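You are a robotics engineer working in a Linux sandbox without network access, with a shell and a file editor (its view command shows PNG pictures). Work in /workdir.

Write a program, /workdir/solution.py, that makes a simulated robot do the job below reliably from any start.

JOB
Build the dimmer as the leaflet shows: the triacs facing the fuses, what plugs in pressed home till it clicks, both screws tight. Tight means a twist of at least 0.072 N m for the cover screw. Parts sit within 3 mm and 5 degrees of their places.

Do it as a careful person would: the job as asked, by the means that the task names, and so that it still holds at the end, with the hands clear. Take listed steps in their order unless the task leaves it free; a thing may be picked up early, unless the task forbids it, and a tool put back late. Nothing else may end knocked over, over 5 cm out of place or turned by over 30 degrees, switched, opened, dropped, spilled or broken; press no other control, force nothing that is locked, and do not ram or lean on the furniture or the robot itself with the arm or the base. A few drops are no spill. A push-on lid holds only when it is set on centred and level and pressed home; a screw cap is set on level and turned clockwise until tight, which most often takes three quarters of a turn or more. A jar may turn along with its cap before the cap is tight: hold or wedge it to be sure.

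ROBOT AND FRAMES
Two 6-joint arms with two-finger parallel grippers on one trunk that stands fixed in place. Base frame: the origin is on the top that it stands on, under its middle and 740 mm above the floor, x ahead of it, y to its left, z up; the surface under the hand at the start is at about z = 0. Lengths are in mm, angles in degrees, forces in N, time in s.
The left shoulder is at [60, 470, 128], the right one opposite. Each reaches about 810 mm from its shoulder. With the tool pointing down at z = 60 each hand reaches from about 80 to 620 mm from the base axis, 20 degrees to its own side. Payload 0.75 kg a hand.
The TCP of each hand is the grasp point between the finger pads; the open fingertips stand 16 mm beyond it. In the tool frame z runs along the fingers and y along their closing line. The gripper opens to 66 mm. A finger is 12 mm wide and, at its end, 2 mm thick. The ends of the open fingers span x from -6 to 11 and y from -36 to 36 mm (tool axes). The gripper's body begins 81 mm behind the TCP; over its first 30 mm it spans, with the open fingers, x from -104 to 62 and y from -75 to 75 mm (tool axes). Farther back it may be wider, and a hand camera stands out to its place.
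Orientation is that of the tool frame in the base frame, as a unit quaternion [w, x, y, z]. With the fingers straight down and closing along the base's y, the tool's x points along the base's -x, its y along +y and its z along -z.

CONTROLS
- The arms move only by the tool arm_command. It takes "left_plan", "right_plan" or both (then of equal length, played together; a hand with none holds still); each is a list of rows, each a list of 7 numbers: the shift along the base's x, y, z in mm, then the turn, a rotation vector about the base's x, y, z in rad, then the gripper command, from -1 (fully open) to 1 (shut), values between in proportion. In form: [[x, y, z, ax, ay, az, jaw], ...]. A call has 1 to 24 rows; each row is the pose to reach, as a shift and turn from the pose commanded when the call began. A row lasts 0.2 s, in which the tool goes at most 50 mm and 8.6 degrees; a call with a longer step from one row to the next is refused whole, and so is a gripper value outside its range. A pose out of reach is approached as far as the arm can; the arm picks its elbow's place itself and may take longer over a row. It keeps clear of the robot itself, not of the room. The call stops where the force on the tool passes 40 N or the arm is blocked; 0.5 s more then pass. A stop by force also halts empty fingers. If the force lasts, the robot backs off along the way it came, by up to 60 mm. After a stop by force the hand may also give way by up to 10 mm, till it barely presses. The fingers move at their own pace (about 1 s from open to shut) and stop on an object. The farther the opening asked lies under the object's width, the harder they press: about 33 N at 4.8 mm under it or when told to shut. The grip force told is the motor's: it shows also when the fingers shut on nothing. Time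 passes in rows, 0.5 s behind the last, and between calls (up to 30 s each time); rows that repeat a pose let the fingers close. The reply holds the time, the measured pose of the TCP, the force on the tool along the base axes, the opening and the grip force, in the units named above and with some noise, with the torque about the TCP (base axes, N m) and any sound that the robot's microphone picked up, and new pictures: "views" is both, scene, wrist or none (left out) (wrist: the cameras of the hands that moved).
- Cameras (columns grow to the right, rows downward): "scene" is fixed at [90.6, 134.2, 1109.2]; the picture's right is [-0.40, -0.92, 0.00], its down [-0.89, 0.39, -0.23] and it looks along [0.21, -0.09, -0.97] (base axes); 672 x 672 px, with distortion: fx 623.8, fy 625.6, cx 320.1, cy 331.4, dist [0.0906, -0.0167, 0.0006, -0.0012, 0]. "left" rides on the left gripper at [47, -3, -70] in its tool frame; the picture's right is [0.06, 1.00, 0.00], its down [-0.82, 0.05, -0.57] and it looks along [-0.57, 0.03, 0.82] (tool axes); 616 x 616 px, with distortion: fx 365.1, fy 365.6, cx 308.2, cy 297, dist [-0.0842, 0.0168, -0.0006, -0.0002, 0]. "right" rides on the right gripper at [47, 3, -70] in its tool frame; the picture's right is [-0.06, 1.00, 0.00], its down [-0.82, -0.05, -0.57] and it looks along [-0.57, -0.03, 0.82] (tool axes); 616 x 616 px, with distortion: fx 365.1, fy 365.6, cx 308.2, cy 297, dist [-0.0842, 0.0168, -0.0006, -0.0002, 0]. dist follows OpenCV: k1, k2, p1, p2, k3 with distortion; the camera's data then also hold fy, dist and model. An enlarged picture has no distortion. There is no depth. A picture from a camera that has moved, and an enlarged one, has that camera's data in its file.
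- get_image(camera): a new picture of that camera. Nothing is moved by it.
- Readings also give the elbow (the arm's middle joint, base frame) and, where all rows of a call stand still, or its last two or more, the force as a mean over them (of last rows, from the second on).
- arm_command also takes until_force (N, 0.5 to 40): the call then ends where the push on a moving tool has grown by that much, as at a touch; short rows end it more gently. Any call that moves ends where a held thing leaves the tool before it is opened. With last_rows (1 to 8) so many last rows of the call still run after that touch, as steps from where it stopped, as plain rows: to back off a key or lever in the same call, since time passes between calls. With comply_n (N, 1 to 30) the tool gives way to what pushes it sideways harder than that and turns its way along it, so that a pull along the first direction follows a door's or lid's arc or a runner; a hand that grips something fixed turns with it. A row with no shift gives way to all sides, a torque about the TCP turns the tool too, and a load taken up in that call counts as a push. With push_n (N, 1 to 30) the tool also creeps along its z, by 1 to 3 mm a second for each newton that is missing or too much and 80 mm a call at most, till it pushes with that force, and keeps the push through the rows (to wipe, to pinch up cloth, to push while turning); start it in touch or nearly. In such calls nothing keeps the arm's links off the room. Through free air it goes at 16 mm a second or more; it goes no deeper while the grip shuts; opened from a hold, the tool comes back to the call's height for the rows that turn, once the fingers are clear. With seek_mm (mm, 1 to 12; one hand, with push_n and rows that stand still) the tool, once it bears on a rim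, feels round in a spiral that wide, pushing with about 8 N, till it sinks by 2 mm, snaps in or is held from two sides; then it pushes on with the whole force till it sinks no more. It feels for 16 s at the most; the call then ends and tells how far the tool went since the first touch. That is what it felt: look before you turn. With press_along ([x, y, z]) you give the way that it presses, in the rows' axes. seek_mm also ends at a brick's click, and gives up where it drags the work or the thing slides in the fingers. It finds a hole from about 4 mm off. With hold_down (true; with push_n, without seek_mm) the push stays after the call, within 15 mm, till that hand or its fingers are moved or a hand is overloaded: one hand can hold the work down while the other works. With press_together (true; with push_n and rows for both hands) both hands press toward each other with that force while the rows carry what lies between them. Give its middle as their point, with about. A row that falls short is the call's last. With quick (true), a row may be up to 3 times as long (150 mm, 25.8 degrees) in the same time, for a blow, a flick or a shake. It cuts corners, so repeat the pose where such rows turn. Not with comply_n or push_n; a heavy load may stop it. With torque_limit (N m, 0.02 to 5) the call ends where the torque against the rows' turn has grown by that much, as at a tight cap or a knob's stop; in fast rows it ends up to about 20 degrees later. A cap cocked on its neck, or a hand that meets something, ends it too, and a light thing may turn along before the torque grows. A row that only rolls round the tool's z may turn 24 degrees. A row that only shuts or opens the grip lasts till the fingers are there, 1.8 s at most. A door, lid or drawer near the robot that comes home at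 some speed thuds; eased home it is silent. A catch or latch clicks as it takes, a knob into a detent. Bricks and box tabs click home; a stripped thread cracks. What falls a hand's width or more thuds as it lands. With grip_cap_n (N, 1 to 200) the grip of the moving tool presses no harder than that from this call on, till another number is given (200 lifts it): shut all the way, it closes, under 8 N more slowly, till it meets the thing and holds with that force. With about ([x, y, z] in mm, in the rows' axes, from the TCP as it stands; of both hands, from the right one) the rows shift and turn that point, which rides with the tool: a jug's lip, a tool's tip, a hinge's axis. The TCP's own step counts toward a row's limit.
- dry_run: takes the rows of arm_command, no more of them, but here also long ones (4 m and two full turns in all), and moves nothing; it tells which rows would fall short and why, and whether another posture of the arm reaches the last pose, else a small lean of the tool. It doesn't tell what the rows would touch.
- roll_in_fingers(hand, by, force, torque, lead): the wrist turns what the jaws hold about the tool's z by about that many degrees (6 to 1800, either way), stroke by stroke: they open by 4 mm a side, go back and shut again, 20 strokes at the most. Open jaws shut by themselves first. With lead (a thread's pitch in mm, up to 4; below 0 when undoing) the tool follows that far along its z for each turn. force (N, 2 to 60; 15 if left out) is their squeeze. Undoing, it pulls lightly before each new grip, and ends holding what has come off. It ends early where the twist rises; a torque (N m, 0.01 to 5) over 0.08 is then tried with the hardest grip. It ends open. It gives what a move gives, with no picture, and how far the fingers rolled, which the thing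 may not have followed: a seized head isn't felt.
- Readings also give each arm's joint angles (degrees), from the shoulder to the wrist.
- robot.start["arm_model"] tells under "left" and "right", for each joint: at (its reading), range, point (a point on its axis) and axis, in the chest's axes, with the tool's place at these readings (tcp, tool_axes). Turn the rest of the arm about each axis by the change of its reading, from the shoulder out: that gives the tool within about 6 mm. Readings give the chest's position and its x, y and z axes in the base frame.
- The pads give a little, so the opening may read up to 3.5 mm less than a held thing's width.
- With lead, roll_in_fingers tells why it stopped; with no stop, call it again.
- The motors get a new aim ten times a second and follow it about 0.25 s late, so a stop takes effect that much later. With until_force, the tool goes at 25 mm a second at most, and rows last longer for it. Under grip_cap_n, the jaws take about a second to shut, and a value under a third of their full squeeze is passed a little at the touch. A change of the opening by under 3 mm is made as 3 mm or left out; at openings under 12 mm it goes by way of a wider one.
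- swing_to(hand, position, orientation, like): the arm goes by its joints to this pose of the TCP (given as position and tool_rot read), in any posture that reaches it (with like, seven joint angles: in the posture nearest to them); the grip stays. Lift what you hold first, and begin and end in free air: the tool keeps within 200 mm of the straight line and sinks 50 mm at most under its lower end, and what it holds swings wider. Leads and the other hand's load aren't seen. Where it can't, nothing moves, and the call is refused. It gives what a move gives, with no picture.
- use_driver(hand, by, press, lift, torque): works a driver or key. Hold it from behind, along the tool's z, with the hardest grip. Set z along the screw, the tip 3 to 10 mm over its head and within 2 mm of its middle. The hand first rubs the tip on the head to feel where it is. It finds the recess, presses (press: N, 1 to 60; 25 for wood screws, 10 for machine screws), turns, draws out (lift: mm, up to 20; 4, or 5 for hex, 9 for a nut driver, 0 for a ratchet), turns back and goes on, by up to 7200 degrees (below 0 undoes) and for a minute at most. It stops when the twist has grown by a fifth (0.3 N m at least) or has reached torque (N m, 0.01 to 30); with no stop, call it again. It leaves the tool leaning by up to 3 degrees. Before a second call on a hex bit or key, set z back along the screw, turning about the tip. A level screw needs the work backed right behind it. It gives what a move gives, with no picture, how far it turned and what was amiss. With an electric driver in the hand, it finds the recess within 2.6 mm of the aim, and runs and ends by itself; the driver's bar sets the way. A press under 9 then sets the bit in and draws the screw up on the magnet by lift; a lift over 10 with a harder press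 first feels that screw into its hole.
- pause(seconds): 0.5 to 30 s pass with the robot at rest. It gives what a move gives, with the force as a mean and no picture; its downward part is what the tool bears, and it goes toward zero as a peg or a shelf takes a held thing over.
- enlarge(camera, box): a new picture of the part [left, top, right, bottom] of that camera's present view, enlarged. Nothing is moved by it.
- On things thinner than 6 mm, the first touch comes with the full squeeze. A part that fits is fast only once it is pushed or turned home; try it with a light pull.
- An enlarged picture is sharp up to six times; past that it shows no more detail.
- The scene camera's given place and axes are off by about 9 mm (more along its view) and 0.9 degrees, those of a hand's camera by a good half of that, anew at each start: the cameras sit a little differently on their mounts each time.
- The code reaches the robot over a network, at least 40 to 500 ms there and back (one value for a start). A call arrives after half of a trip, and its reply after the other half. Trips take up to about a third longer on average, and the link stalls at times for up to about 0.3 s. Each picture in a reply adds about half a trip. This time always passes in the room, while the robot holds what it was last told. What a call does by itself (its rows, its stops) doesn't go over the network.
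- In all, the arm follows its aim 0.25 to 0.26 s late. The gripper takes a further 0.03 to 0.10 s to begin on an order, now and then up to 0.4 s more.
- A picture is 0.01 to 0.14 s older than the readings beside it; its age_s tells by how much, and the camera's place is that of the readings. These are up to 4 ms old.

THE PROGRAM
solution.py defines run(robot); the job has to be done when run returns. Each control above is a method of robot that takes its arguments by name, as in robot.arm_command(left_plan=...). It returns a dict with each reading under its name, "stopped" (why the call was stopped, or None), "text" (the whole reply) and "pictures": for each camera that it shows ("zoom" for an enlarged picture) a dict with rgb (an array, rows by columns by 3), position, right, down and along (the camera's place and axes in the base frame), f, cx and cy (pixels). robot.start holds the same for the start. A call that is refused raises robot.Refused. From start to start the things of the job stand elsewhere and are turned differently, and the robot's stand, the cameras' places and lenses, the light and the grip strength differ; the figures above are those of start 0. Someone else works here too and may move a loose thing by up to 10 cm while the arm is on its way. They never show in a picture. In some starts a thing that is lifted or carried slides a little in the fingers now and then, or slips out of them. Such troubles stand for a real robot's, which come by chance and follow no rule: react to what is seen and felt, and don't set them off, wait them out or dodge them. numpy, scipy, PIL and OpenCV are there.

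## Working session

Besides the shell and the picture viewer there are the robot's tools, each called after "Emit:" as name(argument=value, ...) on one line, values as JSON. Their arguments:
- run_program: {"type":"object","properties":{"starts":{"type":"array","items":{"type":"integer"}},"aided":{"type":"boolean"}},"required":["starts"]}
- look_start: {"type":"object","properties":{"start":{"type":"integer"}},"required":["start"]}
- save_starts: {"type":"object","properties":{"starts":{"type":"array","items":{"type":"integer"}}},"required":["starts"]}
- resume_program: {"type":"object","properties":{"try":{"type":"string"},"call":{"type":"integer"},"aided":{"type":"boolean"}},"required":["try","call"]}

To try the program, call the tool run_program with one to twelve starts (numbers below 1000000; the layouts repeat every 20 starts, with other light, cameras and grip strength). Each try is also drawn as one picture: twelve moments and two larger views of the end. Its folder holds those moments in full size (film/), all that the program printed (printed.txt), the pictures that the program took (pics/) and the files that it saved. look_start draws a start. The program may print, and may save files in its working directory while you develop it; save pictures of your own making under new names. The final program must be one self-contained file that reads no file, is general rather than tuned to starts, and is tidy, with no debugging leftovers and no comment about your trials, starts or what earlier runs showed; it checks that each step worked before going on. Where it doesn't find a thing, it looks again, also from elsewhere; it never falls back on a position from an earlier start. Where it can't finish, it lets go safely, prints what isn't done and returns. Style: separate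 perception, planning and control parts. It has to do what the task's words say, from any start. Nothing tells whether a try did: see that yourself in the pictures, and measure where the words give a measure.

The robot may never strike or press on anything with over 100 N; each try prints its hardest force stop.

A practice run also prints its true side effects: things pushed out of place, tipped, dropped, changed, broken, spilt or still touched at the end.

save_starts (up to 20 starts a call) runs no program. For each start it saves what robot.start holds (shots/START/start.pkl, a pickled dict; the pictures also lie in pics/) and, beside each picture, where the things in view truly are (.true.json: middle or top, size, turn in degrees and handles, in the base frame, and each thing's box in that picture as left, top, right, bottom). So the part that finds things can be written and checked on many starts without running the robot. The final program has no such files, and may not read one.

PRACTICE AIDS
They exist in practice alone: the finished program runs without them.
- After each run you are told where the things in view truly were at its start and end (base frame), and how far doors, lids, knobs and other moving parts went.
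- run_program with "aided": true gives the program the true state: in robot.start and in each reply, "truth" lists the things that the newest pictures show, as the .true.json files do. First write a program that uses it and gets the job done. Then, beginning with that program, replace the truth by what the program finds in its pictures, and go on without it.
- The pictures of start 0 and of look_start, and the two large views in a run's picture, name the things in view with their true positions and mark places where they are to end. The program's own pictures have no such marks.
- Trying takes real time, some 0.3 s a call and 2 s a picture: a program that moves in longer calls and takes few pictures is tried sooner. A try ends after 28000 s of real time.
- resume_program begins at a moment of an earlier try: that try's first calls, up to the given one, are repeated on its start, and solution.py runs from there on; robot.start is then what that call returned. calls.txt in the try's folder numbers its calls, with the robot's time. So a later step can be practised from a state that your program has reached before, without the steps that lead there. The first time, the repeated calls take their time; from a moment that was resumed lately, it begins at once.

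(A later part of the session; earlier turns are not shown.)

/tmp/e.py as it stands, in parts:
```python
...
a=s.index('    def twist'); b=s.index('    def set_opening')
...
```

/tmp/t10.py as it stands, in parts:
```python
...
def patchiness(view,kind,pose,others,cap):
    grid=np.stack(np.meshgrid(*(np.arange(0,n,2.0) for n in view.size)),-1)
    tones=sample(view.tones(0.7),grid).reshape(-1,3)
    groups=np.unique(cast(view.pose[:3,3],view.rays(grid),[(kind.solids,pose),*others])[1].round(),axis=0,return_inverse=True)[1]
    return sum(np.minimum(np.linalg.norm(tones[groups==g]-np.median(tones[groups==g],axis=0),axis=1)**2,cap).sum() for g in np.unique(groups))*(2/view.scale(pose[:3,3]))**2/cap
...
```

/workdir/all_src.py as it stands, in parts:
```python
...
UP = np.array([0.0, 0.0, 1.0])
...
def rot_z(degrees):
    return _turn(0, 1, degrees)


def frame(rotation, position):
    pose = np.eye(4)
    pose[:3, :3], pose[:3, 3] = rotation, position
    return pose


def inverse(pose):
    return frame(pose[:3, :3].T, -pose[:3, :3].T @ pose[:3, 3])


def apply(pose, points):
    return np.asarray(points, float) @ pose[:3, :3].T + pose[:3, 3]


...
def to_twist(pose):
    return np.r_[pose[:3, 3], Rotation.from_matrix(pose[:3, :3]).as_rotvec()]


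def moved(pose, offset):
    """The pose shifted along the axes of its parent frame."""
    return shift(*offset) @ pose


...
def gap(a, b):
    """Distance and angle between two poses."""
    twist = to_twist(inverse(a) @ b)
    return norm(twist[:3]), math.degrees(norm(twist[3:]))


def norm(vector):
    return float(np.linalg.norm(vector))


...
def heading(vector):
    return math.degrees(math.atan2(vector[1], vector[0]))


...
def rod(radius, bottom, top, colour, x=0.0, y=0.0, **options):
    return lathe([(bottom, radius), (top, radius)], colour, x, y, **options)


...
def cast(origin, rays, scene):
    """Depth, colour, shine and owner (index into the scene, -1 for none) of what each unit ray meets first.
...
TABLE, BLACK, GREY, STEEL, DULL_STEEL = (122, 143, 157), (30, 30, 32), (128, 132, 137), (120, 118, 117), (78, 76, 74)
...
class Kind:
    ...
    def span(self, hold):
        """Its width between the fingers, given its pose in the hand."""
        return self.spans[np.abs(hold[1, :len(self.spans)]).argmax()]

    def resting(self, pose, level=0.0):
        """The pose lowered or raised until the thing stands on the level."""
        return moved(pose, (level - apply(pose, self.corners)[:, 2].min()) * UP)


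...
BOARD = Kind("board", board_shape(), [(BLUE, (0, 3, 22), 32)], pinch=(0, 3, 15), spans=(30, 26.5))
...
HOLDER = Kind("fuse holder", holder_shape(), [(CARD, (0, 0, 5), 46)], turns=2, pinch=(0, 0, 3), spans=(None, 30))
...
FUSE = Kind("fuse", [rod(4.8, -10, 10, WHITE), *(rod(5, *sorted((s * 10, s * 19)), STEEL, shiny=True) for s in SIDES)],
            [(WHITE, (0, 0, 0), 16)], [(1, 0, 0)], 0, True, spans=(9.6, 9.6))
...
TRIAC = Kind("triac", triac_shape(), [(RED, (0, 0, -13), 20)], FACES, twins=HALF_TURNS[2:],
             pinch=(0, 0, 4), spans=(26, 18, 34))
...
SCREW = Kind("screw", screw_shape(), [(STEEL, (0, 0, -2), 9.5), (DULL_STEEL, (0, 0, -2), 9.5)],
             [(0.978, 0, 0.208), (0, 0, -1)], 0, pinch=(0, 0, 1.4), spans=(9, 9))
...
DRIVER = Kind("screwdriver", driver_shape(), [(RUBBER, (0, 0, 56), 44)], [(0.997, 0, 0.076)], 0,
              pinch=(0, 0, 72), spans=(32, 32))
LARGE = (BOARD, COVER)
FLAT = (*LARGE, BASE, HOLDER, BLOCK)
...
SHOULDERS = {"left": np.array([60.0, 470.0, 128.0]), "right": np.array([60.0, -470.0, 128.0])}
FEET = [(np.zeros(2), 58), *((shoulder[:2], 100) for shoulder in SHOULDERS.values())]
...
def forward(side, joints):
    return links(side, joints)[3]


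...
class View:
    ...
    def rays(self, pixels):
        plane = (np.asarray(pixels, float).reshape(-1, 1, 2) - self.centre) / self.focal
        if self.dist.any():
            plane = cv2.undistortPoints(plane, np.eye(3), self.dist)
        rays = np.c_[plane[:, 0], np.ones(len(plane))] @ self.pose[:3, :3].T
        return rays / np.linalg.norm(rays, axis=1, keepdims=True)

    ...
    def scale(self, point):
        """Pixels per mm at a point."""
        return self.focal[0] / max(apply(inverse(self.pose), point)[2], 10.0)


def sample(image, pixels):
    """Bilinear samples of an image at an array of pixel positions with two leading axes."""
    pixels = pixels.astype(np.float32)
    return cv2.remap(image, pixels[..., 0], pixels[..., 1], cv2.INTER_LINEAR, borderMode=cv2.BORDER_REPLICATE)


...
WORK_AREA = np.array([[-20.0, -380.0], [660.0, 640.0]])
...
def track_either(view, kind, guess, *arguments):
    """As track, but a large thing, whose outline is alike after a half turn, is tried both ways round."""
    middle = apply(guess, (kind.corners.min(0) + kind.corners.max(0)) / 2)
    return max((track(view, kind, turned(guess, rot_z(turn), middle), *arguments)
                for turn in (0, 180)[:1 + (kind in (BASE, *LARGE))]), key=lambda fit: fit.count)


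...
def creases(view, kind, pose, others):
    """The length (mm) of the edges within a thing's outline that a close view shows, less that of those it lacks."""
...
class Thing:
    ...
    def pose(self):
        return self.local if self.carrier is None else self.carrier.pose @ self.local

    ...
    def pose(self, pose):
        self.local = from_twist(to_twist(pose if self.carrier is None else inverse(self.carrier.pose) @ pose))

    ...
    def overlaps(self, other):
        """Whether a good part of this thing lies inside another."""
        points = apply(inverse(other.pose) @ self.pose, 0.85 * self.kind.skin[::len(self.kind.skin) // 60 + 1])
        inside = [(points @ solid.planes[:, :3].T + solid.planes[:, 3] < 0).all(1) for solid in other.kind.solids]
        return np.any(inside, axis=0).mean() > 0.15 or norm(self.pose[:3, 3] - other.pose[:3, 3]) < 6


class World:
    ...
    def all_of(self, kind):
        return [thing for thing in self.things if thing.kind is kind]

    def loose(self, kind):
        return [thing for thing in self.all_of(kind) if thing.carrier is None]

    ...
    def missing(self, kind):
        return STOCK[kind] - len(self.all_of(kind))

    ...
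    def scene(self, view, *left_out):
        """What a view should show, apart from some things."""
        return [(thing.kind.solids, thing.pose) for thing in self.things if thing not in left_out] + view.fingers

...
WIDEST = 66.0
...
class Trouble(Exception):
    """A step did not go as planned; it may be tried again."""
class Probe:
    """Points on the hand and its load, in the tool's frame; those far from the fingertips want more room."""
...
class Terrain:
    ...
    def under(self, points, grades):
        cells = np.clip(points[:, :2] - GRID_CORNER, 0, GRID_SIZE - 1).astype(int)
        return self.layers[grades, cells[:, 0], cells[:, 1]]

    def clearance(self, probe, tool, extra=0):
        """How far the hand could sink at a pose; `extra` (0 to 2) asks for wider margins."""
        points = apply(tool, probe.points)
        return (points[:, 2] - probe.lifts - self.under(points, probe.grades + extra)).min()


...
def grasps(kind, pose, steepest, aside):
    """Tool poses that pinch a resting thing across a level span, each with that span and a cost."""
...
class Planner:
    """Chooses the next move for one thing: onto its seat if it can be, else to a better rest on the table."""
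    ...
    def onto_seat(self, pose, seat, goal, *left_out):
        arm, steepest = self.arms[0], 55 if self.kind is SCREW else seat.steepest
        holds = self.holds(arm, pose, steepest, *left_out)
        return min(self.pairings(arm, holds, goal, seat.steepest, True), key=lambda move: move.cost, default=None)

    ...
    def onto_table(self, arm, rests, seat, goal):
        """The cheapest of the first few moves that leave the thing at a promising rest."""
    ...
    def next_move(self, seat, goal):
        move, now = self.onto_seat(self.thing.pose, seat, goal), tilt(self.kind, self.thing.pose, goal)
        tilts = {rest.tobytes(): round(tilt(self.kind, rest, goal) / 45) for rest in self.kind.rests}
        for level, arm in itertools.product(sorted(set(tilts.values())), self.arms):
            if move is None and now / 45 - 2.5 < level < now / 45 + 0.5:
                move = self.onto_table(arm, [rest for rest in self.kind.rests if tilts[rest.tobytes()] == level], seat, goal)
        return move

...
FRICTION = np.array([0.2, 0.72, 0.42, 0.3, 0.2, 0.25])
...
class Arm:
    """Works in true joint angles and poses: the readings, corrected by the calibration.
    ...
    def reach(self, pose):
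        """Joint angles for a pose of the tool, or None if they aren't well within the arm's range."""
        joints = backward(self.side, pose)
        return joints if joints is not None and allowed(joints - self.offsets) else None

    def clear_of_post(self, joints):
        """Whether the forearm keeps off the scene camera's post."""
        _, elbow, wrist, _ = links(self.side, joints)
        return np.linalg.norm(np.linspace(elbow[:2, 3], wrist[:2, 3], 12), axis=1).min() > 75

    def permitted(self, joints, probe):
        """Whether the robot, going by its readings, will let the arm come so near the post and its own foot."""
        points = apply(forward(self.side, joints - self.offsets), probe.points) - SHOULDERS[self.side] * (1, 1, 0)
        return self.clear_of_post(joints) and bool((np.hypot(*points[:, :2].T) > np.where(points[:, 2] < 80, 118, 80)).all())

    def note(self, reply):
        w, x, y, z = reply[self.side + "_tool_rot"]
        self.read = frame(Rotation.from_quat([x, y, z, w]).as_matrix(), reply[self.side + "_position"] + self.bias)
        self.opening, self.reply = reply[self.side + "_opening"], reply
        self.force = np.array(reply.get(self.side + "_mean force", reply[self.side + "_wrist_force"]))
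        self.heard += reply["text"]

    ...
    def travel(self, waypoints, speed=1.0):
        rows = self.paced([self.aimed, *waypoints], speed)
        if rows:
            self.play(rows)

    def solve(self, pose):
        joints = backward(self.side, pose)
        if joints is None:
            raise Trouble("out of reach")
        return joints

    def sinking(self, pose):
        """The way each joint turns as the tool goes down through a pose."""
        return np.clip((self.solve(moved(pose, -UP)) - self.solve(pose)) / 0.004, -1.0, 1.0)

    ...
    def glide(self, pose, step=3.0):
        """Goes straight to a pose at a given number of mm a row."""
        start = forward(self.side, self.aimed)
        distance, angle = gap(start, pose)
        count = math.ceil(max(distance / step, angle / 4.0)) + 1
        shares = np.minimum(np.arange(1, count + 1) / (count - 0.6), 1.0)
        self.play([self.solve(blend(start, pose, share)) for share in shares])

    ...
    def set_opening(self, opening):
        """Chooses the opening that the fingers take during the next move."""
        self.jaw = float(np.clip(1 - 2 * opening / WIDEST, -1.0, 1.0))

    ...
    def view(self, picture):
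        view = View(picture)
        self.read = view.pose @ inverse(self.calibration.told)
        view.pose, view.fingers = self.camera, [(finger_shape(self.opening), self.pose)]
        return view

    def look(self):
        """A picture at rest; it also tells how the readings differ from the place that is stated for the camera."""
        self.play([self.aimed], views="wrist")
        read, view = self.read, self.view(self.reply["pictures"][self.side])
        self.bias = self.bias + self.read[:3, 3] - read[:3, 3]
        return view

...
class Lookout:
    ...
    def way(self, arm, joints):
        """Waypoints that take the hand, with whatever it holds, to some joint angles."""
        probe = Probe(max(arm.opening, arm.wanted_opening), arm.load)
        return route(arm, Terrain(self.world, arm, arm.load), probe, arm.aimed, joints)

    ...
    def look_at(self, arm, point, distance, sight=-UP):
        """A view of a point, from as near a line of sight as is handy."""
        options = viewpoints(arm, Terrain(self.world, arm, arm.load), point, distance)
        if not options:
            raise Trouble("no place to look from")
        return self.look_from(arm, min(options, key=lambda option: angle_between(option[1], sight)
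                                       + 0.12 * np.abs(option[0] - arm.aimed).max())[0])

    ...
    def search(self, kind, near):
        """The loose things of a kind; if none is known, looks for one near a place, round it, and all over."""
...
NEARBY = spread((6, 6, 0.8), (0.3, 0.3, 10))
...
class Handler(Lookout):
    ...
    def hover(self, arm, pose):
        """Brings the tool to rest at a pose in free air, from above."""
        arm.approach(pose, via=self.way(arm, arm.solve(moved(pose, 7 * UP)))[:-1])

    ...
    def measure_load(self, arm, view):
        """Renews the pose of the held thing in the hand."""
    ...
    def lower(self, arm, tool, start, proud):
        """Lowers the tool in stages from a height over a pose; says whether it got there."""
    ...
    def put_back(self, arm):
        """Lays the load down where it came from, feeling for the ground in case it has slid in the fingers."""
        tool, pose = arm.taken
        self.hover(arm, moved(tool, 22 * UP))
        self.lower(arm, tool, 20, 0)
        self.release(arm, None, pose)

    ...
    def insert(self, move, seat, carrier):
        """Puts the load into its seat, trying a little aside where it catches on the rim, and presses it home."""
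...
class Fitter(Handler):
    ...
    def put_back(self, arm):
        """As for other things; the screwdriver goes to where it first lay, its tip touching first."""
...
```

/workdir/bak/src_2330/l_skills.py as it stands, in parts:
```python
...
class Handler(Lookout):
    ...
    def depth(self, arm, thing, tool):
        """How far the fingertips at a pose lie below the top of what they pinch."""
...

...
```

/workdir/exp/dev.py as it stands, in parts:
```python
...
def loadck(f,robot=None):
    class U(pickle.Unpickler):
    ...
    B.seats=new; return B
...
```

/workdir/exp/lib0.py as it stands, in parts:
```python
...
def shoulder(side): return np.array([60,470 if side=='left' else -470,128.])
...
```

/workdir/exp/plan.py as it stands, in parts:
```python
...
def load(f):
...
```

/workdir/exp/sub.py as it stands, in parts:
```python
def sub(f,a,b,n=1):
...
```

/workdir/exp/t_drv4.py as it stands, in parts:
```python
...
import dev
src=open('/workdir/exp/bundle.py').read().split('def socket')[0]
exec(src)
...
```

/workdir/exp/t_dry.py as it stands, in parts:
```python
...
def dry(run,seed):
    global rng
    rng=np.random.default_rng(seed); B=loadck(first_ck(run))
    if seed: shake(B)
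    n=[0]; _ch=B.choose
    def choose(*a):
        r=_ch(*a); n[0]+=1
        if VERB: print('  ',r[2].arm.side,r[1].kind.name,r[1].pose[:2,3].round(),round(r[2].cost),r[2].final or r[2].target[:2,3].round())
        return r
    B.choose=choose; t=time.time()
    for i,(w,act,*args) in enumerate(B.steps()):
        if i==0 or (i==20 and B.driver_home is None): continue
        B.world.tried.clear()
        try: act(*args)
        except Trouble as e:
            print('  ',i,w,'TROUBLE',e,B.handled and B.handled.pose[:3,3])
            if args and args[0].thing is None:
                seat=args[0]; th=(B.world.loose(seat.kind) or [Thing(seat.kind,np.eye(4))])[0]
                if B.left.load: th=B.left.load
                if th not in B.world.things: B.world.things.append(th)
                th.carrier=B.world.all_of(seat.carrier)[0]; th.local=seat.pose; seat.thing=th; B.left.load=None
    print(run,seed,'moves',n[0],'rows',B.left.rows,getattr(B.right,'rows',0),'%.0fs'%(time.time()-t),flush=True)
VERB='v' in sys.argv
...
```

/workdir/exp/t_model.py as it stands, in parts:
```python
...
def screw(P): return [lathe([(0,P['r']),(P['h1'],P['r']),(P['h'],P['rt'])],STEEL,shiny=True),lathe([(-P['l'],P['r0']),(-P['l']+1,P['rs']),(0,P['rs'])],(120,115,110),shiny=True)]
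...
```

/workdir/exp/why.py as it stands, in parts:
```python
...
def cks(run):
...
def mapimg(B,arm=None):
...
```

```bash
cd /workdir && sed -n 136,147p runs/052_start122/calls.txt; cat runs/052_start122/printed.txt | head -30; ls runs/052_start122/pics | sed -n 28,44p; cat > /tmp/t13.py <<'E'
from why import *
B=loadck('052_start122/ck_131.pkl'); a=B.left
print(a.offsets)
seat=B.seats[2]; carrier=B.world.all_of(BOARD)[0]
f=B.world.loose(FUSE)[0]; print(f.pose)
mv=Planner(B.world,(B.left,B.right),f).next_move(seat,carrier.pose@seat.pose)
tool=f.pose@inverse(mv.hold); print(tool,mv.opening,a.reach(tool))
up=moved(tool,35*UP); a.aim=a.read=forward('left',a.solve(up)-a.offsets); a.opening=23.6; a.set_opening(66)
def play(rows,**k):
    for r in rows:
        p=forward('left',r); pts=apply(p,Probe(66).points)-(60,470,0); rr=np.hypot(*pts[:,:2].T); i=rr.argmin()
        print(r.round(),p[:3,3].round(),'closest',rr.min().round(),pts[i].round(),Probe(66).points[i].round())
    a.aim=a.read=forward('left',rows[-1]-a.offsets)
a.play=play; a.look=lambda:None
B.look_at(a,np.r_[f.pose[:2,3],0],280)
E
./py /tmp/t13.py
```

```text
136 337.6 s arm_command
137 340.1 s arm_command
138 341.5 s arm_command
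139 342.6 s arm_command
140 343.8 s arm_command
141 344.9 s arm_command
142 347.3 s arm_command
143 348.8 s arm_command
144 352.8 s arm_command
145 353.6 s arm_command
146 357.4 s arm_command
147 360.4 s arm_command
Could not 3 fit the fuse yet: the fingers missed the fuse.
Could not 3 fit the fuse yet: the fingers missed the fuse.
Could not 6 fit the capacitor yet: the capacitor is not where it was.
Could not 6 fit the capacitor yet: the capacitor is not where it was.
Could not 6 fit the capacitor yet: the capacitor does not click.
Could not 6 fit the capacitor yet: the capacitor does not click.
Could not 15 fit the screw yet: the arm fell short.
Could not 19 tighten the screw yet: the screwdriver is askew in the fingers.
Could not 19 tighten the screw yet: the screwdriver is askew in the fingers.
The dimmer is built.
038_left.png
041_left.json
041_left.png
043_left.json
043_left.png
046_left.json
046_left.png
048_left.json
048_left.png
051_left.json
051_left.png
053_left.json
053_left.png
056_left.json
056_left.png
058_left.json
058_left.png
[-0.06  0.48 -0.31  3.82  1.87  0.86]
[[ -0.    -0.84  -0.55 184.09]
 [ -0.     0.55  -0.84 466.07]
 [  1.    -0.    -0.    10.8 ]
 [  0.     0.     0.     1.  ]]
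[[  0.39   0.84  -0.39 191.77]
 [  0.59  -0.55  -0.59 477.87]
 [ -0.71  -0.    -0.71  24.39]
 [  0.     0.     0.     1.  ]] 23.6 [ 31.15   5.29 143.14 -18.62  74.38 166.33]
[ 28.  -3. 141. -17.  83. 159.] [191. 475.  64.] closest 96.0 [95. 15. 55.] [ -1. -34.  16.]
[ 22.  -6. 140. -14.  85. 150.] [189. 471.  72.] closest 94.0 [93. 12. 67.] [ -1. -34.  16.]
[ 16.  -8. 139. -11.  87. 141.] [188. 467.  81.] closest 92.0 [92. 10. 79.] [ -1. -34.  16.]
[ 10. -11. 139.  -8.  88. 132.] [187. 463.  90.] closest 91.0 [91.  6. 90.] [ -1. -34.  16.]
[  4. -14. 138.  -6.  90. 123.] [186. 460. 100.] closest 90.0 [ 90.   3. 102.] [ -1. -34.  16.]
[ -2. -16. 137.  -3.  91. 114.] [185. 456. 110.] closest 90.0 [ 90.  -1. 113.] [ -1. -34.  16.]
[ -8. -19. 136.  -0.  93. 105.] [185. 453. 121.] closest 89.0 [ 89.  -5. 124.] [ -1. -34.  16.]
[-14. -22. 135.   3.  94.  96.] [184. 449. 132.] closest 88.0 [ 84. -26. 189.] [-19. -58. -33.]
[-20. -24. 134.   5.  96.  87.] [184. 446. 144.] closest 87.0 [ 83. -27. 198.] [-10. -58. -33.]
[-26. -27. 134.   8.  98.  78.] [183. 442. 156.] closest 83.0 [ 82. -11. 248.] [ 24. -75. -65.]
[-32. -30. 133.  11.  99.  69.] [182. 438. 169.] closest 74.0 [ 71. -22. 256.] [ 24. -75. -65.]
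[-38. -32. 132.  14. 101.  60.] [181. 435. 181.] closest 68.0 [ 60. -32. 263.] [ 24. -75. -65.]
[-44. -35. 131.  17. 102.  51.] [180. 432. 194.] closest 63.0 [ 49. -39. 268.] [ 24. -75. -65.]
[-47. -36. 131.  18. 103.  46.] [179. 431. 201.] closest 61.0 [ 44. -43. 270.] [ 24. -75. -65.]
```

```bash
cd /workdir && cp -r src bak/src_0340 && cat exp/sub.py && cat > /tmp/e1.py <<'E'
from sub import sub
# twins
sub('f_','''def rate_twins(''','''def patchiness(view, kind, pose, others):
    """The area (mm2) of a close view that is unlike the rest of what should have the same colour."""
    grid = np.stack(np.meshgrid(*(np.arange(0, size, 2.0) for size in view.size)), -1)
    tones = sample(view.tones(0.7), grid).reshape(-1, 3)
    colours = cast(view.pose[:3, 3], view.rays(grid), [(kind.solids, pose), *others])[1]
    groups = np.unique(colours.round(), axis=0, return_inverse=True)[1].ravel()
    usual = np.array([np.median(tones[groups == group], axis=0) for group in range(groups.max() + 1)])
    return np.minimum(((tones - usual[groups]) ** 2).sum(1), 1.0).sum() * (2 / view.scale(pose[:3, 3])) ** 2


def rate_twins(''')
sub('f_','''    return np.array([creases(view, kind, fit.pose, others) + 10 * fit.quality for fit in fits]), fits''',
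'''    return np.array([creases(view, kind, fit.pose, others) - patchiness(view, kind, fit.pose, others) for fit in fits]), fits''')
# level-0 spots over flat things
sub('f_','''    for ray, distance, clear, index in zip(rays[strange], depth[strange], clearness[strange], owner[strange]):
        ground = max(eye[2] + distance * ray[2], 0.0)
        flat = index >= 0 and any(others[index][0] is kind.solids for kind in FLAT)
        for level in () if ground > 70 else (0.0, ground) if flat else (0.0,):
            spot = eye + ray * (level + height - eye[2]) / ray[2]
            if (((spot[:2] > WORK_AREA[0]) & (spot[:2] < WORK_AREA[1])).all()
                    and all(norm(spot[:2] - middle) > radius for middle, radius in FEET)):
                yield clear * -ray[2], spot, level
''','''    flats = {index: other for index, other in enumerate(others) if any(other[0] is kind.solids for kind in FLAT)}
    for ray, distance, clear, index in zip(rays[strange], depth[strange], clearness[strange], owner[strange]):
        ground = max(eye[2] + distance * ray[2], 0.0)
        for level in () if ground > 70 else (0.0, ground) if index in flats else (0.0,):
            spot = eye + ray * (level + height - eye[2]) / ray[2]
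            buried = level == 0 and height < 25 and cast(spot + 200 * UP, -UP[None], flats.values())[3][0] >= 0
            if (not buried and ((spot[:2] > WORK_AREA[0]) & (spot[:2] < WORK_AREA[1])).all()
                    and all(norm(spot[:2] - middle) > radius for middle, radius in FEET)):
                yield clear * -ray[2], spot, level
''')
sub('f_',"breadth)[:8]:","breadth)[:10]:")
sub('h_','''        return np.any(inside, axis=0).mean() > 0.15 or norm(self.pose[:3, 3] - other.pose[:3, 3]) < 6
''','''        apart = (self.pose - other.pose)[:3, 3] * (1, 1, self.kind is not other.kind)
        return np.any(inside, axis=0).mean() > 0.15 or norm(apart) < 6
''')
sub('h_','''                if score > 0.42 and doubts < 2 and self.missing(thing.kind) and not any(map(thing.overlaps, self.things)):
                    self.things.append(thing)
''','''                mistaken = [screw for screw in self.loose(SCREW) if thing.kind is not SCREW and screw.overlaps(thing)]
                others = [other for other in self.things if other not in mistaken]
                if score > 0.42 and doubts < 2 and self.missing(thing.kind) and not any(map(thing.overlaps, others)):
                    self.things = [*others, thing]
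''')
# measure
sub('l_','''        others = self.world.scene(view, thing)
        fit = track_either(view, thing.kind, thing.pose, others, 10.0, 6.0, NEARBY)
        covered''','''        others = self.world.scene(view, thing)
        fit = track_either(view, thing.kind, thing.pose, others, 10.0, 6.0, NEARBY)
        if fit.quality < 0.6 and thing.kind is not SCREW:
            wider = track_either(view, thing.kind, thing.pose, others, 22.0, 16.0, NEARBY)
            fit = wider if wider.quality > fit.quality + 0.08 else fit
        least = 0.25 if thing.kind is SCREW else 0.38 if thing.kind in (FUSE, TRIAC, DRIVER) else 0.48
        covered''')
sub('l_',"if fit.quality < 0.3 or fit.quality + covered < 0.8:","if fit.quality < least or fit.quality + covered < 0.9:")
# opening logic
sub('l_','''        arm.set_opening(move.opening)
        self.hover(arm, moved(tool, (depth + 18) * UP))
''','''        arm.set_opening(min(move.opening, arm.wanted_opening))
        self.hover(arm, moved(tool, (depth + 18) * UP))
        arm.set_opening(move.opening)
''')
sub('n_','''            self.put_back(arm)
        arm.set_opening(WIDEST)
''','''            self.put_back(arm)
''')
sub('k_','''        arm.travel(self.way(arm, joints))
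        return arm.look()''','''        arm.travel(self.way(arm, joints))
        if arm.load is None:
            arm.set_opening(WIDEST)
        return arm.look()''')
sub('d_',"-98.0, 46.0,","-98.0, 33.0,")
sub('i_',"np.maximum((5, 5, 14, 10, 14, 8) - margins, 0).sum()","np.maximum((5, 5, 27, 10, 14, 8) - margins, 0).sum()")
sub('i_',"55 if self.kind.radius < 50 else 31","55 if self.kind.radius < 50 else 36")
sub('i_',"if hold[2, 2] < -0.45]","if hold[2, 2] < -0.2]")
E
./py /tmp/e1.py; grep -n "joints\[2\]" src/*.py; cat src/g_calibration.py
```

```text
def sub(f,a,b,n=1):
    f='/workdir/src/'+f if '/' not in f else f
    import glob
    f=glob.glob(f+'*')[0] if not f.endswith('.py') else f
    s=open(f).read(); assert a in s,(f,a); open(f,'w').write(s.replace(a,b,n))
src/d_kinematics.py:16:    elbow = waist @ rot_y(joints[1] + UPPER_ARM_BEND) @ shift(z=UPPER_ARM) @ rot_y(joints[2] - 90 - UPPER_ARM_BEND)
src/m_screws.py:27:            if joints is not None and joints[2] > 34:
# ======================================================================================
# Perception, part 3: where the arm and its camera truly are
# ======================================================================================

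OFFSET_SPREAD = np.array([0.6, 0.8, 0.8, 3.0, 3.0, 3.0])
MOUNT_SPREAD = spread(4.5, 0.35)


def whitener(information, floor):
    """The matrix that scales the errors of a fit to unit spread, trusting it no further than a floor."""
    covariance = np.linalg.inv(information + np.diag(spread(100, 30) ** -2)) + np.diag(floor ** 2)
    return np.linalg.cholesky(np.linalg.inv(covariance)).T


class Calibration:
    """Estimates the offsets of the joint readings, and of the camera on its mount, from pictures of fixed things."""

    def __init__(self, side, told):
        self.side, self.told = side, told
        self.offsets, self.mount = np.zeros(6), np.eye(4)
        self.fingers, self.sightings = None, []

    def camera(self, readings):
        return forward(self.side, readings + self.offsets) @ self.mount @ self.told

    def see_fingers(self, view, tool, opening):
        """Places the camera on the gripper by a picture of the open fingers; says whether they were found."""
        shape, ticks = finger_shape(opening), np.arange(-13.5, 13.6, 1.5)
        pose, _ = search_edges(view, shape, tool, [tool @ shift(*offset) for offset in itertools.product(ticks, repeat=3)], 5)
        fit = fit_edges(view, shape, pose, MOUNT_SPREAD, reach=8)
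        if fit.quality > 0.5:
            self.fingers = inverse(view.pose) @ fit.pose, whitener(fit.information, spread(0.15, 0.15))
            self.mount = inverse(self.told @ self.fingers[0])
        return fit.quality > 0.5

    def see(self, readings, view, thing, fit):
        """Takes in a sighting of a thing, and renews the estimate and the poses of the things seen so far."""
        self.sightings.append((thing, thing.pose, readings, inverse(fit.pose) @ view.pose,
                               whitener(fit.information, spread(0.2, 0.06))))
        firsts = {thing: pose for thing, pose, *_ in reversed(self.sightings)}

        def errors(values):
            self.offsets, self.mount = values[:6] * OFFSET_SPREAD, from_twist(values[6:12] * MOUNT_SPREAD)
            for (thing, first), (x, y, yaw) in zip(firsts.items(), values[12:].reshape(-1, 3) * thing_spreads):
                thing.pose = moved(first @ rot_z(yaw), (x, y, 0))
            seen, scale = self.fingers
            return np.concatenate([values, scale @ to_twist(self.mount @ self.told @ seen),
                                   *(scale @ to_twist(camera @ inverse(self.camera(readings)) @ thing.pose)
                                     for thing, _, readings, camera, scale in self.sightings)])

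        thing_spreads = np.array([(1.0, 1.0, 0.2) if self.side == "right" else (20, 20, 2)] * len(firsts))
        result = least_squares(errors, np.zeros(12 + 3 * len(firsts)), diff_step=None, x_scale=1.0)
        return errors(result.x)
```

```bash
cd /workdir && python3 - <<'E'
import sys; sys.path.insert(0,'exp')
from sub import sub
sub('f_',"buried = level == 0 and height < 25 and cast","buried = level == 0 and cast")
E
cat > /tmp/t14.py <<'E'
from dev import *
import re
d=pickle.load(open('/workdir/runs/053_start11/dry.pkl','rb'))
env={}
for op,az,roll,lr,lt,z,t,PP in d:
    m=re.search(r"row (\d+): the arm would meet",t)
    if not m or int(m[1])<4: continue
    T=PP[int(m[1])-2]; pts=apply(T,Probe(op).points)-(60,470,0); r=np.hypot(*pts[:,:2].T)
    for zz in range(0,260,10):
        s=(pts[:,2]>=zz)&(pts[:,2]<zz+10)
        if s.any(): env.setdefault((op,zz),[]).append(r[s].min())
for op in (17,39): print(op,[(zz,round(min(env[op,zz])),round(np.percentile(env[op,zz],10))) for zz in range(0,260,10) if (op,zz) in env])
E
./py /tmp/t14.py; ls runs/052_start111/film | head -3
```

```text
17 [(0, 93, 101), (10, 91, 101), (20, 95, 103), (30, 99, 106), (40, 102, 107), (50, 98, 107), (60, 99, 106), (70, 84, 108), (80, 69, 96), (90, 67, 80), (100, 67, 80), (110, 70, 82), (120, 63, 88), (130, 60, 96), (140, 61, 102), (150, 61, 109), (160, 71, 113), (170, 74, 118), (180, 85, 120), (190, 80, 122), (200, 78, 123), (210, 84, 124), (220, 101, 124), (230, 106, 124), (240, 106, 124), (250, 106, 126)]
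39 [(0, 98, 104), (10, 96, 103), (20, 99, 104), (30, 100, 107), (40, 101, 109), (50, 101, 108), (60, 100, 106), (70, 99, 107), (80, 75, 101), (90, 72, 85), (100, 74, 86), (110, 73, 90), (120, 68, 96), (130, 70, 102), (140, 71, 110), (150, 73, 111), (160, 73, 116), (170, 73, 121), (180, 74, 125), (190, 77, 127), (200, 101, 128), (210, 101, 128), (220, 101, 128), (230, 102, 128), (240, 103, 126), (250, 103, 131)]
00_0s.png
01_21s.png
02_53s.png
```

View /workdir/start0/pics/000_scene.png

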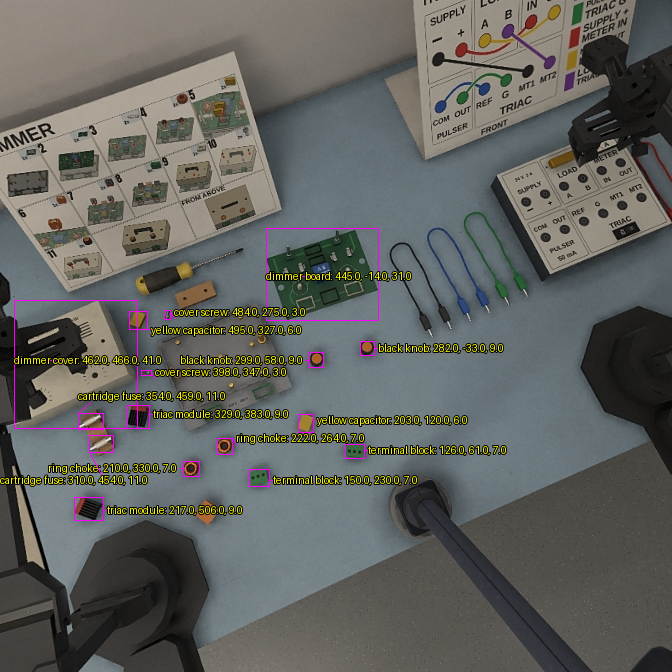

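```bash
cd /workdir && cat > /tmp/e2.py <<'E'
from sub import sub
sub('a_',"import math\n","import math\nimport re\n")
sub('j_','''        solids = [rod(26, 0, 1000, BLACK), *(rod(radius, 0, 26, BLACK, *middle) for middle, radius in FEET),
                  *(rod(62, 0, 200, BLACK, x, y) for x, y, _ in SHOULDERS.values())]
''','''        solids = [rod(26, 0, 1000, BLACK), rod(POST_FOOT, 0, 26, BLACK)]
        for x, y, _ in SHOULDERS.values():
            solids += [rod(ARM_FOOT, 0, 80, BLACK, x, y), rod(62, 0, 200, BLACK, x, y)]
''')
sub('d_',"FEET = [(np.zeros(2), 58), *((shoulder[:2], 100) for shoulder in SHOULDERS.values())]",
"POST_FOOT, ARM_FOOT = 58, 100\nFEET = [(np.zeros(2), POST_FOOT), *((shoulder[:2], ARM_FOOT) for shoulder in SHOULDERS.values())]")
sub('j_','''    def permitted(self, joints, probe):
        """Whether the robot, going by its readings, will let the arm come so near the post and its own foot."""
        points = apply(forward(self.side, joints - self.offsets), probe.points) - SHOULDERS[self.side] * (1, 1, 0)
        return self.clear_of_post(joints) and bool((np.hypot(*points[:, :2].T) > np.where(points[:, 2] < 80, 118, 80)).all())
''','''    def far_from_body(self, joints, probe):
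        """Whether the hand, going by the readings as the robot does, keeps well off the post and the arm's own foot."""
        points = apply(forward(self.side, joints - self.offsets), probe.points)
        from_shoulder = np.linalg.norm((points - SHOULDERS[self.side])[:, :2], axis=1)
        return (np.linalg.norm(points[:, :2], axis=1).min() > 60
                and (from_shoulder > np.where(points[:, 2] < 80, 120, 80)).all())

    def rehearse(self, joints):
        """Asks the robot whether it would come down onto some joint angles."""
        pose = forward(self.side, joints)
        lead_in = np.linspace(self.aimed, self.solve(moved(pose, 40 * UP)), 12)
        rows = [*lead_in, self.run_up(moved(pose, 8 * UP)), joints + FRICTION, joints - FRICTION]
        short = re.search(r"row ([\\d, ]+)", self.send(self.robot.dry_run, rows)["text"])
        return not short or max(map(int, re.findall(r"\\d+", short[1]))) <= len(lead_in)
''')
sub('j_','''    def play(self, rows, **options):
        """Runs through joint angles, one set a row."""
        poses = [forward(self.side, joints - self.offsets) for joints in rows]
        calls = math.ceil(len(poses) / 20)
        for part in np.array_split(np.array(poses), calls):
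            plan = [[*map(float, pose[:3, 3] - self.aim[:3, 3]), *map(float, to_twist(pose @ inverse(self.aim))[3:]),
                     self.jaw] for pose in part]
            try:
                self.note(self.robot.arm_command(**{self.side + "_plan": plan}, **options))
            except self.robot.Refused as refusal:
                raise Trouble(f"a move was refused: {refusal}") from refusal
            self.aim = part[-1]
''','''    def send(self, command, rows, **options):
        """Gives joint angles to a command of the robot, as rows relative to the present aim."""
        poses = [forward(self.side, joints - self.offsets) for joints in rows]
        plan = [np.r_[(pose - self.aim)[:3, 3], to_twist(pose @ inverse(self.aim))[3:], self.jaw].tolist() for pose in poses]
        try:
            return command(**{self.side + "_plan": plan}, **options)
        except self.robot.Refused as refusal:
            raise Trouble(f"a move was refused: {refusal}") from refusal

    def play(self, rows, **options):
        """Runs through joint angles, one set a row."""
        for part in np.array_split(np.array(rows), math.ceil(len(rows) / 20)):
            self.note(self.send(self.robot.arm_command, part, **options))
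            self.aim = forward(self.side, part[-1] - self.offsets)
''')
sub('j_','''    def approach(self, pose, tolerance''','''    def run_up(self, pose):
        """Joint angles a little over a pose, from which every joint has a good way to turn as the tool comes down."""
        return self.solve(moved(pose, 7 * UP)) - 2.6 * FRICTION * np.sign(self.sinking(pose) + 0.5)

    def approach(self, pose, tolerance''')
sub('j_','''        goal = self.solve(pose)
        start = self.solve(moved(pose, 7 * UP)) - 2.6 * FRICTION * np.sign(self.sinking(pose) + 0.5)
''','''        start, goal = self.run_up(pose), self.solve(pose)
''')
sub('i_','''                    and terrain.clearance(probe, tool, 2) > -100 and arm.permitted(joints, probe)):
                cramped = sum(terrain.clearance(probe, tool, extra) < 0 for extra in (1, 2))
''','''                    and terrain.clearance(probe, tool, 2) > -100 and arm.clear_of_post(joints)
                    and (arm.far_from_body(joints, probe) or self.bold and arm.rehearse(joints))):
                cramped = sum(terrain.clearance(probe, tool, extra) < 0 for extra in (1, 2))
''')
sub('i_',"if (all(each is not None and arm.permitted(each, probe) for each in joints)",
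"if (all(each is not None and arm.clear_of_post(each) and arm.far_from_body(each, probe) for each in joints)")
E
./py /tmp/e2.py
```

```text
(no output)
```

```bash
cd /workdir && cat > /tmp/e3.py <<'E'
from sub import sub
sub('i_','''Move = collections.namedtuple("Move", "cost arm hold opening target final")''',
'''Move = collections.namedtuple("Move", "cost arm hold opening target final rough", defaults=(False,))''')
sub('i_','''def grasps(kind, pose, steepest, aside):
    """Tool poses that pinch a resting thing across a level span, each with that span and a cost."""
    if kind.turns:
''','''def grasps(kind, pose, steepest, aside, rough):
    """Tool poses that pinch a resting thing across a level span, each with that span and a cost.

    Rough ones close from any side, so the thing may shift and turn between the fingers.
    """
    corners, pinch = apply(pose, kind.corners), apply(pose, kind.pinch)
    around = [rot_z(angle)[:3, 0] for angle in range(0, 360, 15)]
    if rough:
        closings = [(way, 2.0 * math.ceil(np.abs((corners - pinch) @ way).max()), 2 * np.ptp(corners @ way)) for way in around]
    elif kind.turns:
''')
sub('i_',"closings = [(rot_z(angle)[:3, 0], kind.spans[0], 0) for angle in range(0, 360, 15)]","closings = [(way, kind.spans[0], 0) for way in around]")
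sub('i_','''    floor = apply(pose, kind.corners)[:, 2].min()
''','''    floor = corners[:, 2].min()
''')
sub('i_',"tool = moved(turn, apply(pose, kind.pinch) + aside","tool = moved(turn, pinch + aside")
sub('i_','''    """Chooses the next move for one thing: onto its seat if it can be, else to a better rest on the table."""

    def __init__(self, world, arms, thing):
        self.world, self.arms, self.thing, self.kind = world, arms, thing, thing.kind
''','''    """Chooses the next move for one thing: onto its seat if it can be, else to a better rest on the table.

    A bold planner goes as near to the robot's own body as the robot lets it.
    """

    def __init__(self, world, arms, thing, bold=False):
        self.world, self.arms, self.thing, self.kind, self.bold = world, arms, thing, thing.kind, bold
''')
sub('i_','''    def holds(self, arm, pose, steepest, *left_out, asides=(0,)):''','''    def holds(self, arm, pose, steepest, *left_out, asides=(0,), rough=False):''')
sub('i_','''            for tool, span, cost in grasps(self.kind, pose, steepest, aside):
                strain, opening = min((self.strain(arm, tool, span + spare, *left_out) + toll, span + spare)
                                      for spare, toll in ((14, 0), (7, 9)))
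                cost += sum(30 for other in self.world.tried if all(np.less(gap(other, tool), (15, 25))))
                if strain < math.inf:
                    found''','''            for tool, span, cost in grasps(self.kind, pose, steepest, aside, rough):
                strain, opening = min((self.strain(arm, tool, span + spare, *left_out) + toll, span + spare)
                                      for spare, toll in ((14, 0), (7, 9)))
                if strain < math.inf and self.terrain(arm, *left_out or [self.thing]).clearance(self.probe(span), tool) > 0:
                    cost += sum(30 for other in self.world.tried if all(np.less(gap(other, tool), (15, 25))))
                    found''')
sub('i_','''    def onto_table(self, arm, rests, seat, goal):
        """The cheapest of the first few moves that leave the thing at a promising rest."""
        steepest, found = 55 if self.kind.radius < 50 else 36, []
        for share in (0.0, 0.27, 0.45):
            aside = share * min(self.kind.radius, 22)
            holds = self.holds(arm, self.thing.pose, steepest, asides={-aside, aside})
''','''    def onto_table(self, arm, rests, seat, goal, rough=False):
        """The cheapest of the first few moves that leave the thing at a promising rest."""
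        steepest, found = 55 if self.kind.radius < 50 else 36, []
        for share in (0.0, 0.27, 0.45):
            aside = share * min(self.kind.radius, 14 if rough else 22)
            holds = self.holds(arm, self.thing.pose, steepest, asides={-aside, aside}, rough=rough)
''')
sub('i_',"found.append(move._replace(cost=move.cost + cost))","found.append(move._replace(cost=move.cost + cost, rough=rough))")
sub('i_','''    def drag(self, holder, seat, goal):''','''    def rough_move(self, seat, goal):
        """A move that gets a small thing out of a tight spot by whatever grip there is room for."""
        rest = self.kind.resting(frame(self.thing.pose[:3, :3], 0))
        moves = (self.onto_table(arm, [rest], seat, goal, True) for arm in self.arms if self.kind not in LARGE)
        return next(filter(None, moves), None)

    def drag(self, holder, seat, goal):''')
sub('i_',"Planner(self.world, self.arms, holder)","Planner(self.world, self.arms, holder, self.bold)")
sub('m_',"Planner(self.world, (arm,), driver).driver_grasp","Planner(self.world, (arm,), driver, True).driver_grasp")
sub('m_',"Planner(self.world, (arm,), arm.load).driver_grasp","Planner(self.world, (arm,), arm.load, True).driver_grasp")
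sub('l_','''        if not -3.6 < arm.opening - thing.kind.span(move.hold) < 2.0:''','''        if not (arm.opening > 2 if move.rough else -3.6 < arm.opening - thing.kind.span(move.hold) < 2.0):''')
sub('l_','''        arm, thing = move.arm, move.arm.load
        self.hover(arm, moved(move.target @ inverse(thing.local), 14 * UP))
        self.measure_load(arm, arm.look())
        tool = move.target @ inverse(thing.local)
        arm.approach(moved(tool, 4 * UP), 1.6)
        if not self.lower(arm, tool, 4, 4):
            raise Trouble(f"something is in the way of the {thing.kind.name}")
''','''        """Puts the load on the table; if it seems to have slid down in the fingers, goes on until it touches."""
        arm, thing = move.arm, move.arm.load
        tool = planned = move.target @ inverse(thing.local)
        self.hover(arm, moved(planned, 14 * UP))
        if not move.rough:
            self.measure_load(arm, arm.look())
            tool = move.target @ inverse(thing.local)
        arm.approach(moved(tool, 4 * UP), 1.6)
        if not self.lower(arm, tool, 4, 4):
            raise Trouble(f"something is in the way of the {thing.kind.name}")
        for depth in np.arange(2.0, tool[2, 3] - planned[2, 3] + 1.0, 2.0):
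            if not self.lower(arm, moved(tool, -depth * UP), 0, 0.6):
                break
''')
sub('n_','''        for thing in things:
            move = Planner(self.world, (self.left, self.right), thing).next_move(seat, goal)
            if move:
                return thing, thing, move
        for thing, holder in itertools.product(things, self.world.all_of(HOLDER)):
            move = gap(thing.pose, holder.pose)[0] < 35 and Planner(self.world, (self.left,), thing).drag(holder, seat, goal)
            if move:
                return thing, holder, move
''','''        for bold, thing in itertools.product((False, True), things):
            planner = Planner(self.world, (self.left, self.right), thing, bold)
            if move := planner.next_move(seat, goal):
                return thing, thing, move
            for holder in self.world.all_of(HOLDER):
                if gap(thing.pose, holder.pose)[0] < 35 and (move := planner.drag(holder, seat, goal)):
                    return thing, holder, move
            if bold and (move := planner.rough_move(seat, goal)):
                return thing, thing, move
''')
E
./py /tmp/e3.py
cat >> exp/dev.py <<'E'
ASKED=[0]
def _rehearse(a,joints):
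    ASKED[0]+=1
    pts=apply(forward(a.side,joints-a.offsets),Probe(30).points); r=np.linalg.norm((pts-SHOULDERS[a.side])[:,:2],axis=1)
    return bool((r>np.where(pts[:,2]<80,110,72)).all() and np.linalg.norm(pts[:,:2],axis=1).min()>45)
Arm.rehearse=_rehearse
E
python3 - <<'E'
import sys; sys.path.insert(0,'/workdir/exp')
from sub import sub
sub('/workdir/exp/t_dry.py',"r[2].final or r[2].target[:2,3].round())","r[2].final or r[2].target[:2,3].round(),'ROUGH'*r[2].rough,ASKED[0],'%.0fs'%(time.time()-t))")
sub('/workdir/exp/t_dry.py',"if VERB: print","if VERB or r[2].rough or r[1].kind is HOLDER: print")
sub('/workdir/exp/t_dry.py',"'%.0fs'%(time.time()-t),flush=True)","'asked',ASKED[0],'%.0fs'%(time.time()-t),flush=True); ASKED[0]=0")
E
(./py exp/t_dry.py 0 052_start111 052_start112 052_start113 052_start118 052_start122 052_start116 052_start117 > /tmp/d1.txt 2>&1 &) ; ./py exp/t_dry.py 0 050_start101 050_start102 050_start109 050_start110 050_start104 052_start114  > /tmp/d2.txt 2>&1; sleep 20; cat /tmp/d1.txt /tmp/d2.txt; python3 --version
```

```text
052_start111 0 moves 30 rows 4600 0 asked 92 44s
   left fuse [174. 459.] 102 [340. 500.] ROUGH 131 6s
052_start112 0 moves 30 rows 4701 0 asked 131 57s
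052_start113 0 moves 29 rows 4574 0 asked 0 48s
052_start118 0 moves 31 rows 4553 148 asked 0 49s
   left fuse holder [202. 453.] 54 [240. 449.]  0 5s
052_start122 0 moves 29 rows 4394 135 asked 0 31s
   left fuse holder [217. 503.] 54 [254. 511.]  0 6s
050_start101 0 moves 31 rows 4565 294 asked 0 43s
   left fuse holder [200. 455.] 54 [238. 451.]  0 5s
050_start102 0 moves 29 rows 4304 142 asked 0 33s
   left fuse holder [206. 517.] 54 [242. 529.]  0 2s
050_start109 0 moves 28 rows 4305 0 asked 0 34s
050_start110 0 moves 31 rows 4606 174 asked 0 52s
050_start104 0 moves 29 rows 4463 169 asked 0 45s
052_start114 0 moves 28 rows 4550 0 asked 0 39s
Python 3.13.15
```

```bash
cd /workdir && tail -n +7 /tmp/d1.txt; cat > /tmp/t15.py <<'E'
from why import *
B=loadck(cks('052_start112')[2]); a=B.left; print(a.offsets)
seat=B.seats[2]; goal=B.world.all_of(BOARD)[0].pose@seat.pose
f=B.world.loose(FUSE)[0]; h=B.world.all_of(HOLDER)[0]; print(f.pose[:3,3],f.pose[:3,2],h.pose[:3,3],h.pose[:3,0])
pl=Planner(B.world,(a,),f,True); hp=Planner(B.world,(a,),h,True)
print(len(hp.holds(a,h.pose,30,asides=(-22,22))))
outward=heading(h.pose[:3,3]-SHOULDERS['left'])
for length,turn in itertools.product((38,28),(0,-20,20,-40,40,-60,60)):
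    way=length*rot_z(outward+turn)[:3,0]
    swept=np.vstack([apply(moved(h.pose,s*way),h.kind.skin) for s in (0.5,1.0)])
    print(length,turn,pl.terrain(a,f,h).under(swept,1).max(),bool(pl.onto_seat(moved(f.pose,way),seat,goal,f,h)))
cv2.imwrite('/tmp/a.png',mapimg(B)[150:700,0:600])
E
./py /tmp/t15.py
```

```text
052_start122 0 moves 29 rows 4394 135 asked 0 31s
[ 0.01  0.53 -0.38  2.6   0.23  0.83]
[173.59 458.83  10.8 ] [ 0.22 -0.98 -0.  ] [195.82 463.61   0.01] [ 0.98  0.21 -0.  ]
4
38 0 0.0 False
38 -20 0.0 False
38 20 0.0 False
38 -40 0.0 False
38 40 0.0 False
38 -60 0.0 False
38 60 0.0 False
28 0 0.0 False
28 -20 0.0 False
28 20 0.0 False
28 -40 0.0 False
28 40 0.0 False
28 -60 11.73 False
28 60 11.73 False
```

View /tmp/a.png

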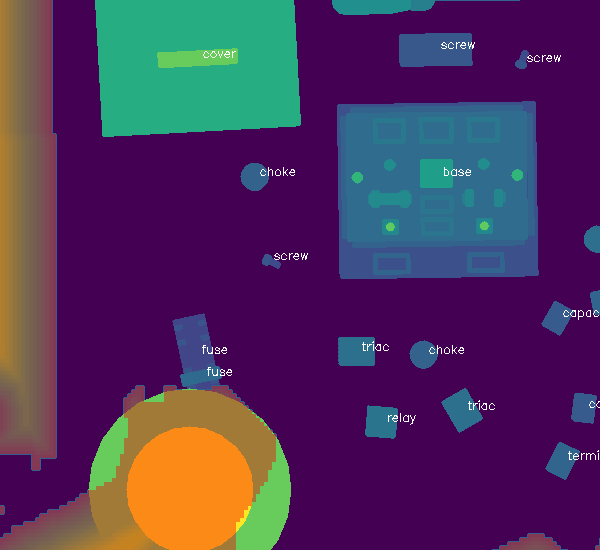

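```bash
cd /workdir && cat > /tmp/e4.py <<'E'
from sub import sub
sub('i_','''        for length, turn in itertools.product((38, 28, 18), (0, -20, 20, -40, 40, -60, 60)):
            way = length * rot_z(outward + turn)[:3, 0]
            swept = np.vstack([apply(moved(holder.pose, share * way), holder.kind.skin) for share in (0.5, 1.0)])
            if (self.terrain(arm, self.thing, holder).under(swept, 1).max() < 0.5
                    and self.onto_seat(moved(self.thing.pose, way), seat, goal, self.thing, holder)):
''','''        for rough, length, turn in itertools.product((False, True), (38, 28, 18), (0, -20, 20, -40, 40, -60, 60)):
            way = length * rot_z(outward + turn)[:3, 0]
            swept = np.vstack([apply(moved(holder.pose, share * way), holder.kind.skin) for share in (0.5, 1.0)])
            there = moved(self.thing.pose, way)
            if (self.terrain(arm, self.thing, holder).under(swept, 1).max() < 0.5
                    and (self.holds(arm, there, 30, self.thing, holder, rough=True) if rough
                         else self.onto_seat(there, seat, goal, self.thing, holder))):
''')
sub('i_','''                    and (arm.far_from_body(joints, probe) or self.bold and arm.rehearse(joints))):
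                cramped = sum(terrain.clearance(probe, tool, extra) < 0 for extra in (1, 2))
''','''                    and ((far := arm.far_from_body(joints, probe)) or self.bold and arm.rehearse(joints))):
                cramped = sum(terrain.clearance(probe, tool, extra) < 0 for extra in (1, 2)) + 2 * (not far)
''')
sub('n_','''            for holder in self.world.all_of(HOLDER):
''','''            for holder in () if self.dragged else self.world.all_of(HOLDER):
''')
sub('l_','''            arm.glide(moved(arm.taken[0], way + 0.8 * UP), 3.0)
''','''            self.dragged = True
            arm.glide(moved(arm.taken[0], way + 0.8 * UP), 3.0)
''')
sub('l_','''raises Trouble if it went wrong."""

''','''raises Trouble if it went wrong."""

    dragged = False

''')
E
./py /tmp/e4.py; cat /tmp/d1.txt | tail -n +7;  ./py exp/t_dry.py 0 052_start112 v | head -12
```

```text
052_start122 0 moves 29 rows 4394 135 asked 0 31s
   3 fit the fuse TROUBLE the fuse is not to be found [294.82 215.25  25.58]
052_start116 0 moves 30 rows 4662 163 asked 0 50s
   left board [442.  15.] 9 True  0 0s
   left fuse [217. 468.] 39 True  10 2s
   left fuse holder [196. 464.] 54 [234. 462.]  10 4s
   left fuse [212. 457.] 28 [340. 500.]  37 5s
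   left fuse [340. 500.] 7 True  37 5s
   left choke [373. 405.] 0 True  37 6s
   left choke [195. 236.] 0 True  37 7s
   left capacitor [142.  76.] 1 [160.  40.]  37 14s
   left capacitor [160.  40.] 15 [140.  20.]  37 15s
   left capacitor [140.  20.] 11 True  37 15s
   left capacitor [232. 102.] 1 [180. 120.]  37 22s
   left capacitor [180. 120.] 11 [160.  40.]  37 23s
```

```bash
cd /workdir && ls -t exp | head -40; cat exp/t_sweep.py 2>/dev/null | head -40; python3 -c "
import json;d=json.load(open('shots/16/pics/000_scene.true.json'));print(d['things'][:3])"
```

```text
t_dry.py
dev.py
mshow.py
t_tw2.py
t_held.py
x_foot.py
why.py
x_reach.py
t_drv5.py
t_drv4.py
x_tip.py
t_scr.py
harness.py
go.py
t_rel.py
t_fb.py
survey.py
e30.py
e29.py
e28.py
t_drv3.py
t_drv2.py
t_drv.py
e27.py
e26.py
e25.py
e23.py
e24.py
e22.py
e21.py
e20.py
sub.py
t_fit.py
t_sag.py
e14.py
show.py
t_plan.py
t_twin.py
t_stock.py
e13.py
[{'name': 'dimmer board', 'centre': [443.0, -63.0, 31.0], 'size': [178.0, 126.0, 62.0], 'yaw': -97.0, 'tilt': 0, 'foot_top_z': [0.0, 62.0], 'box': [443, 405, 570, 540]}, {'name': 'ring choke', 'centre': [67.0, 304.0, 7.0], 'size': [26.0, 25.0, 13.0], 'yaw': 74.0, 'tilt': 0, 'foot_top_z': [0.0, 13.0], 'box': [181, 356, 198, 373]}, {'name': 'ring choke', 'centre': [422.0, 320.0, 7.0], 'size': [26.0, 25.0, 13.0], 'yaw': -89.0, 'tilt': 0, 'foot_top_z': [0.0, 13.0], 'box': [370, 273, 385, 288]}]
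```

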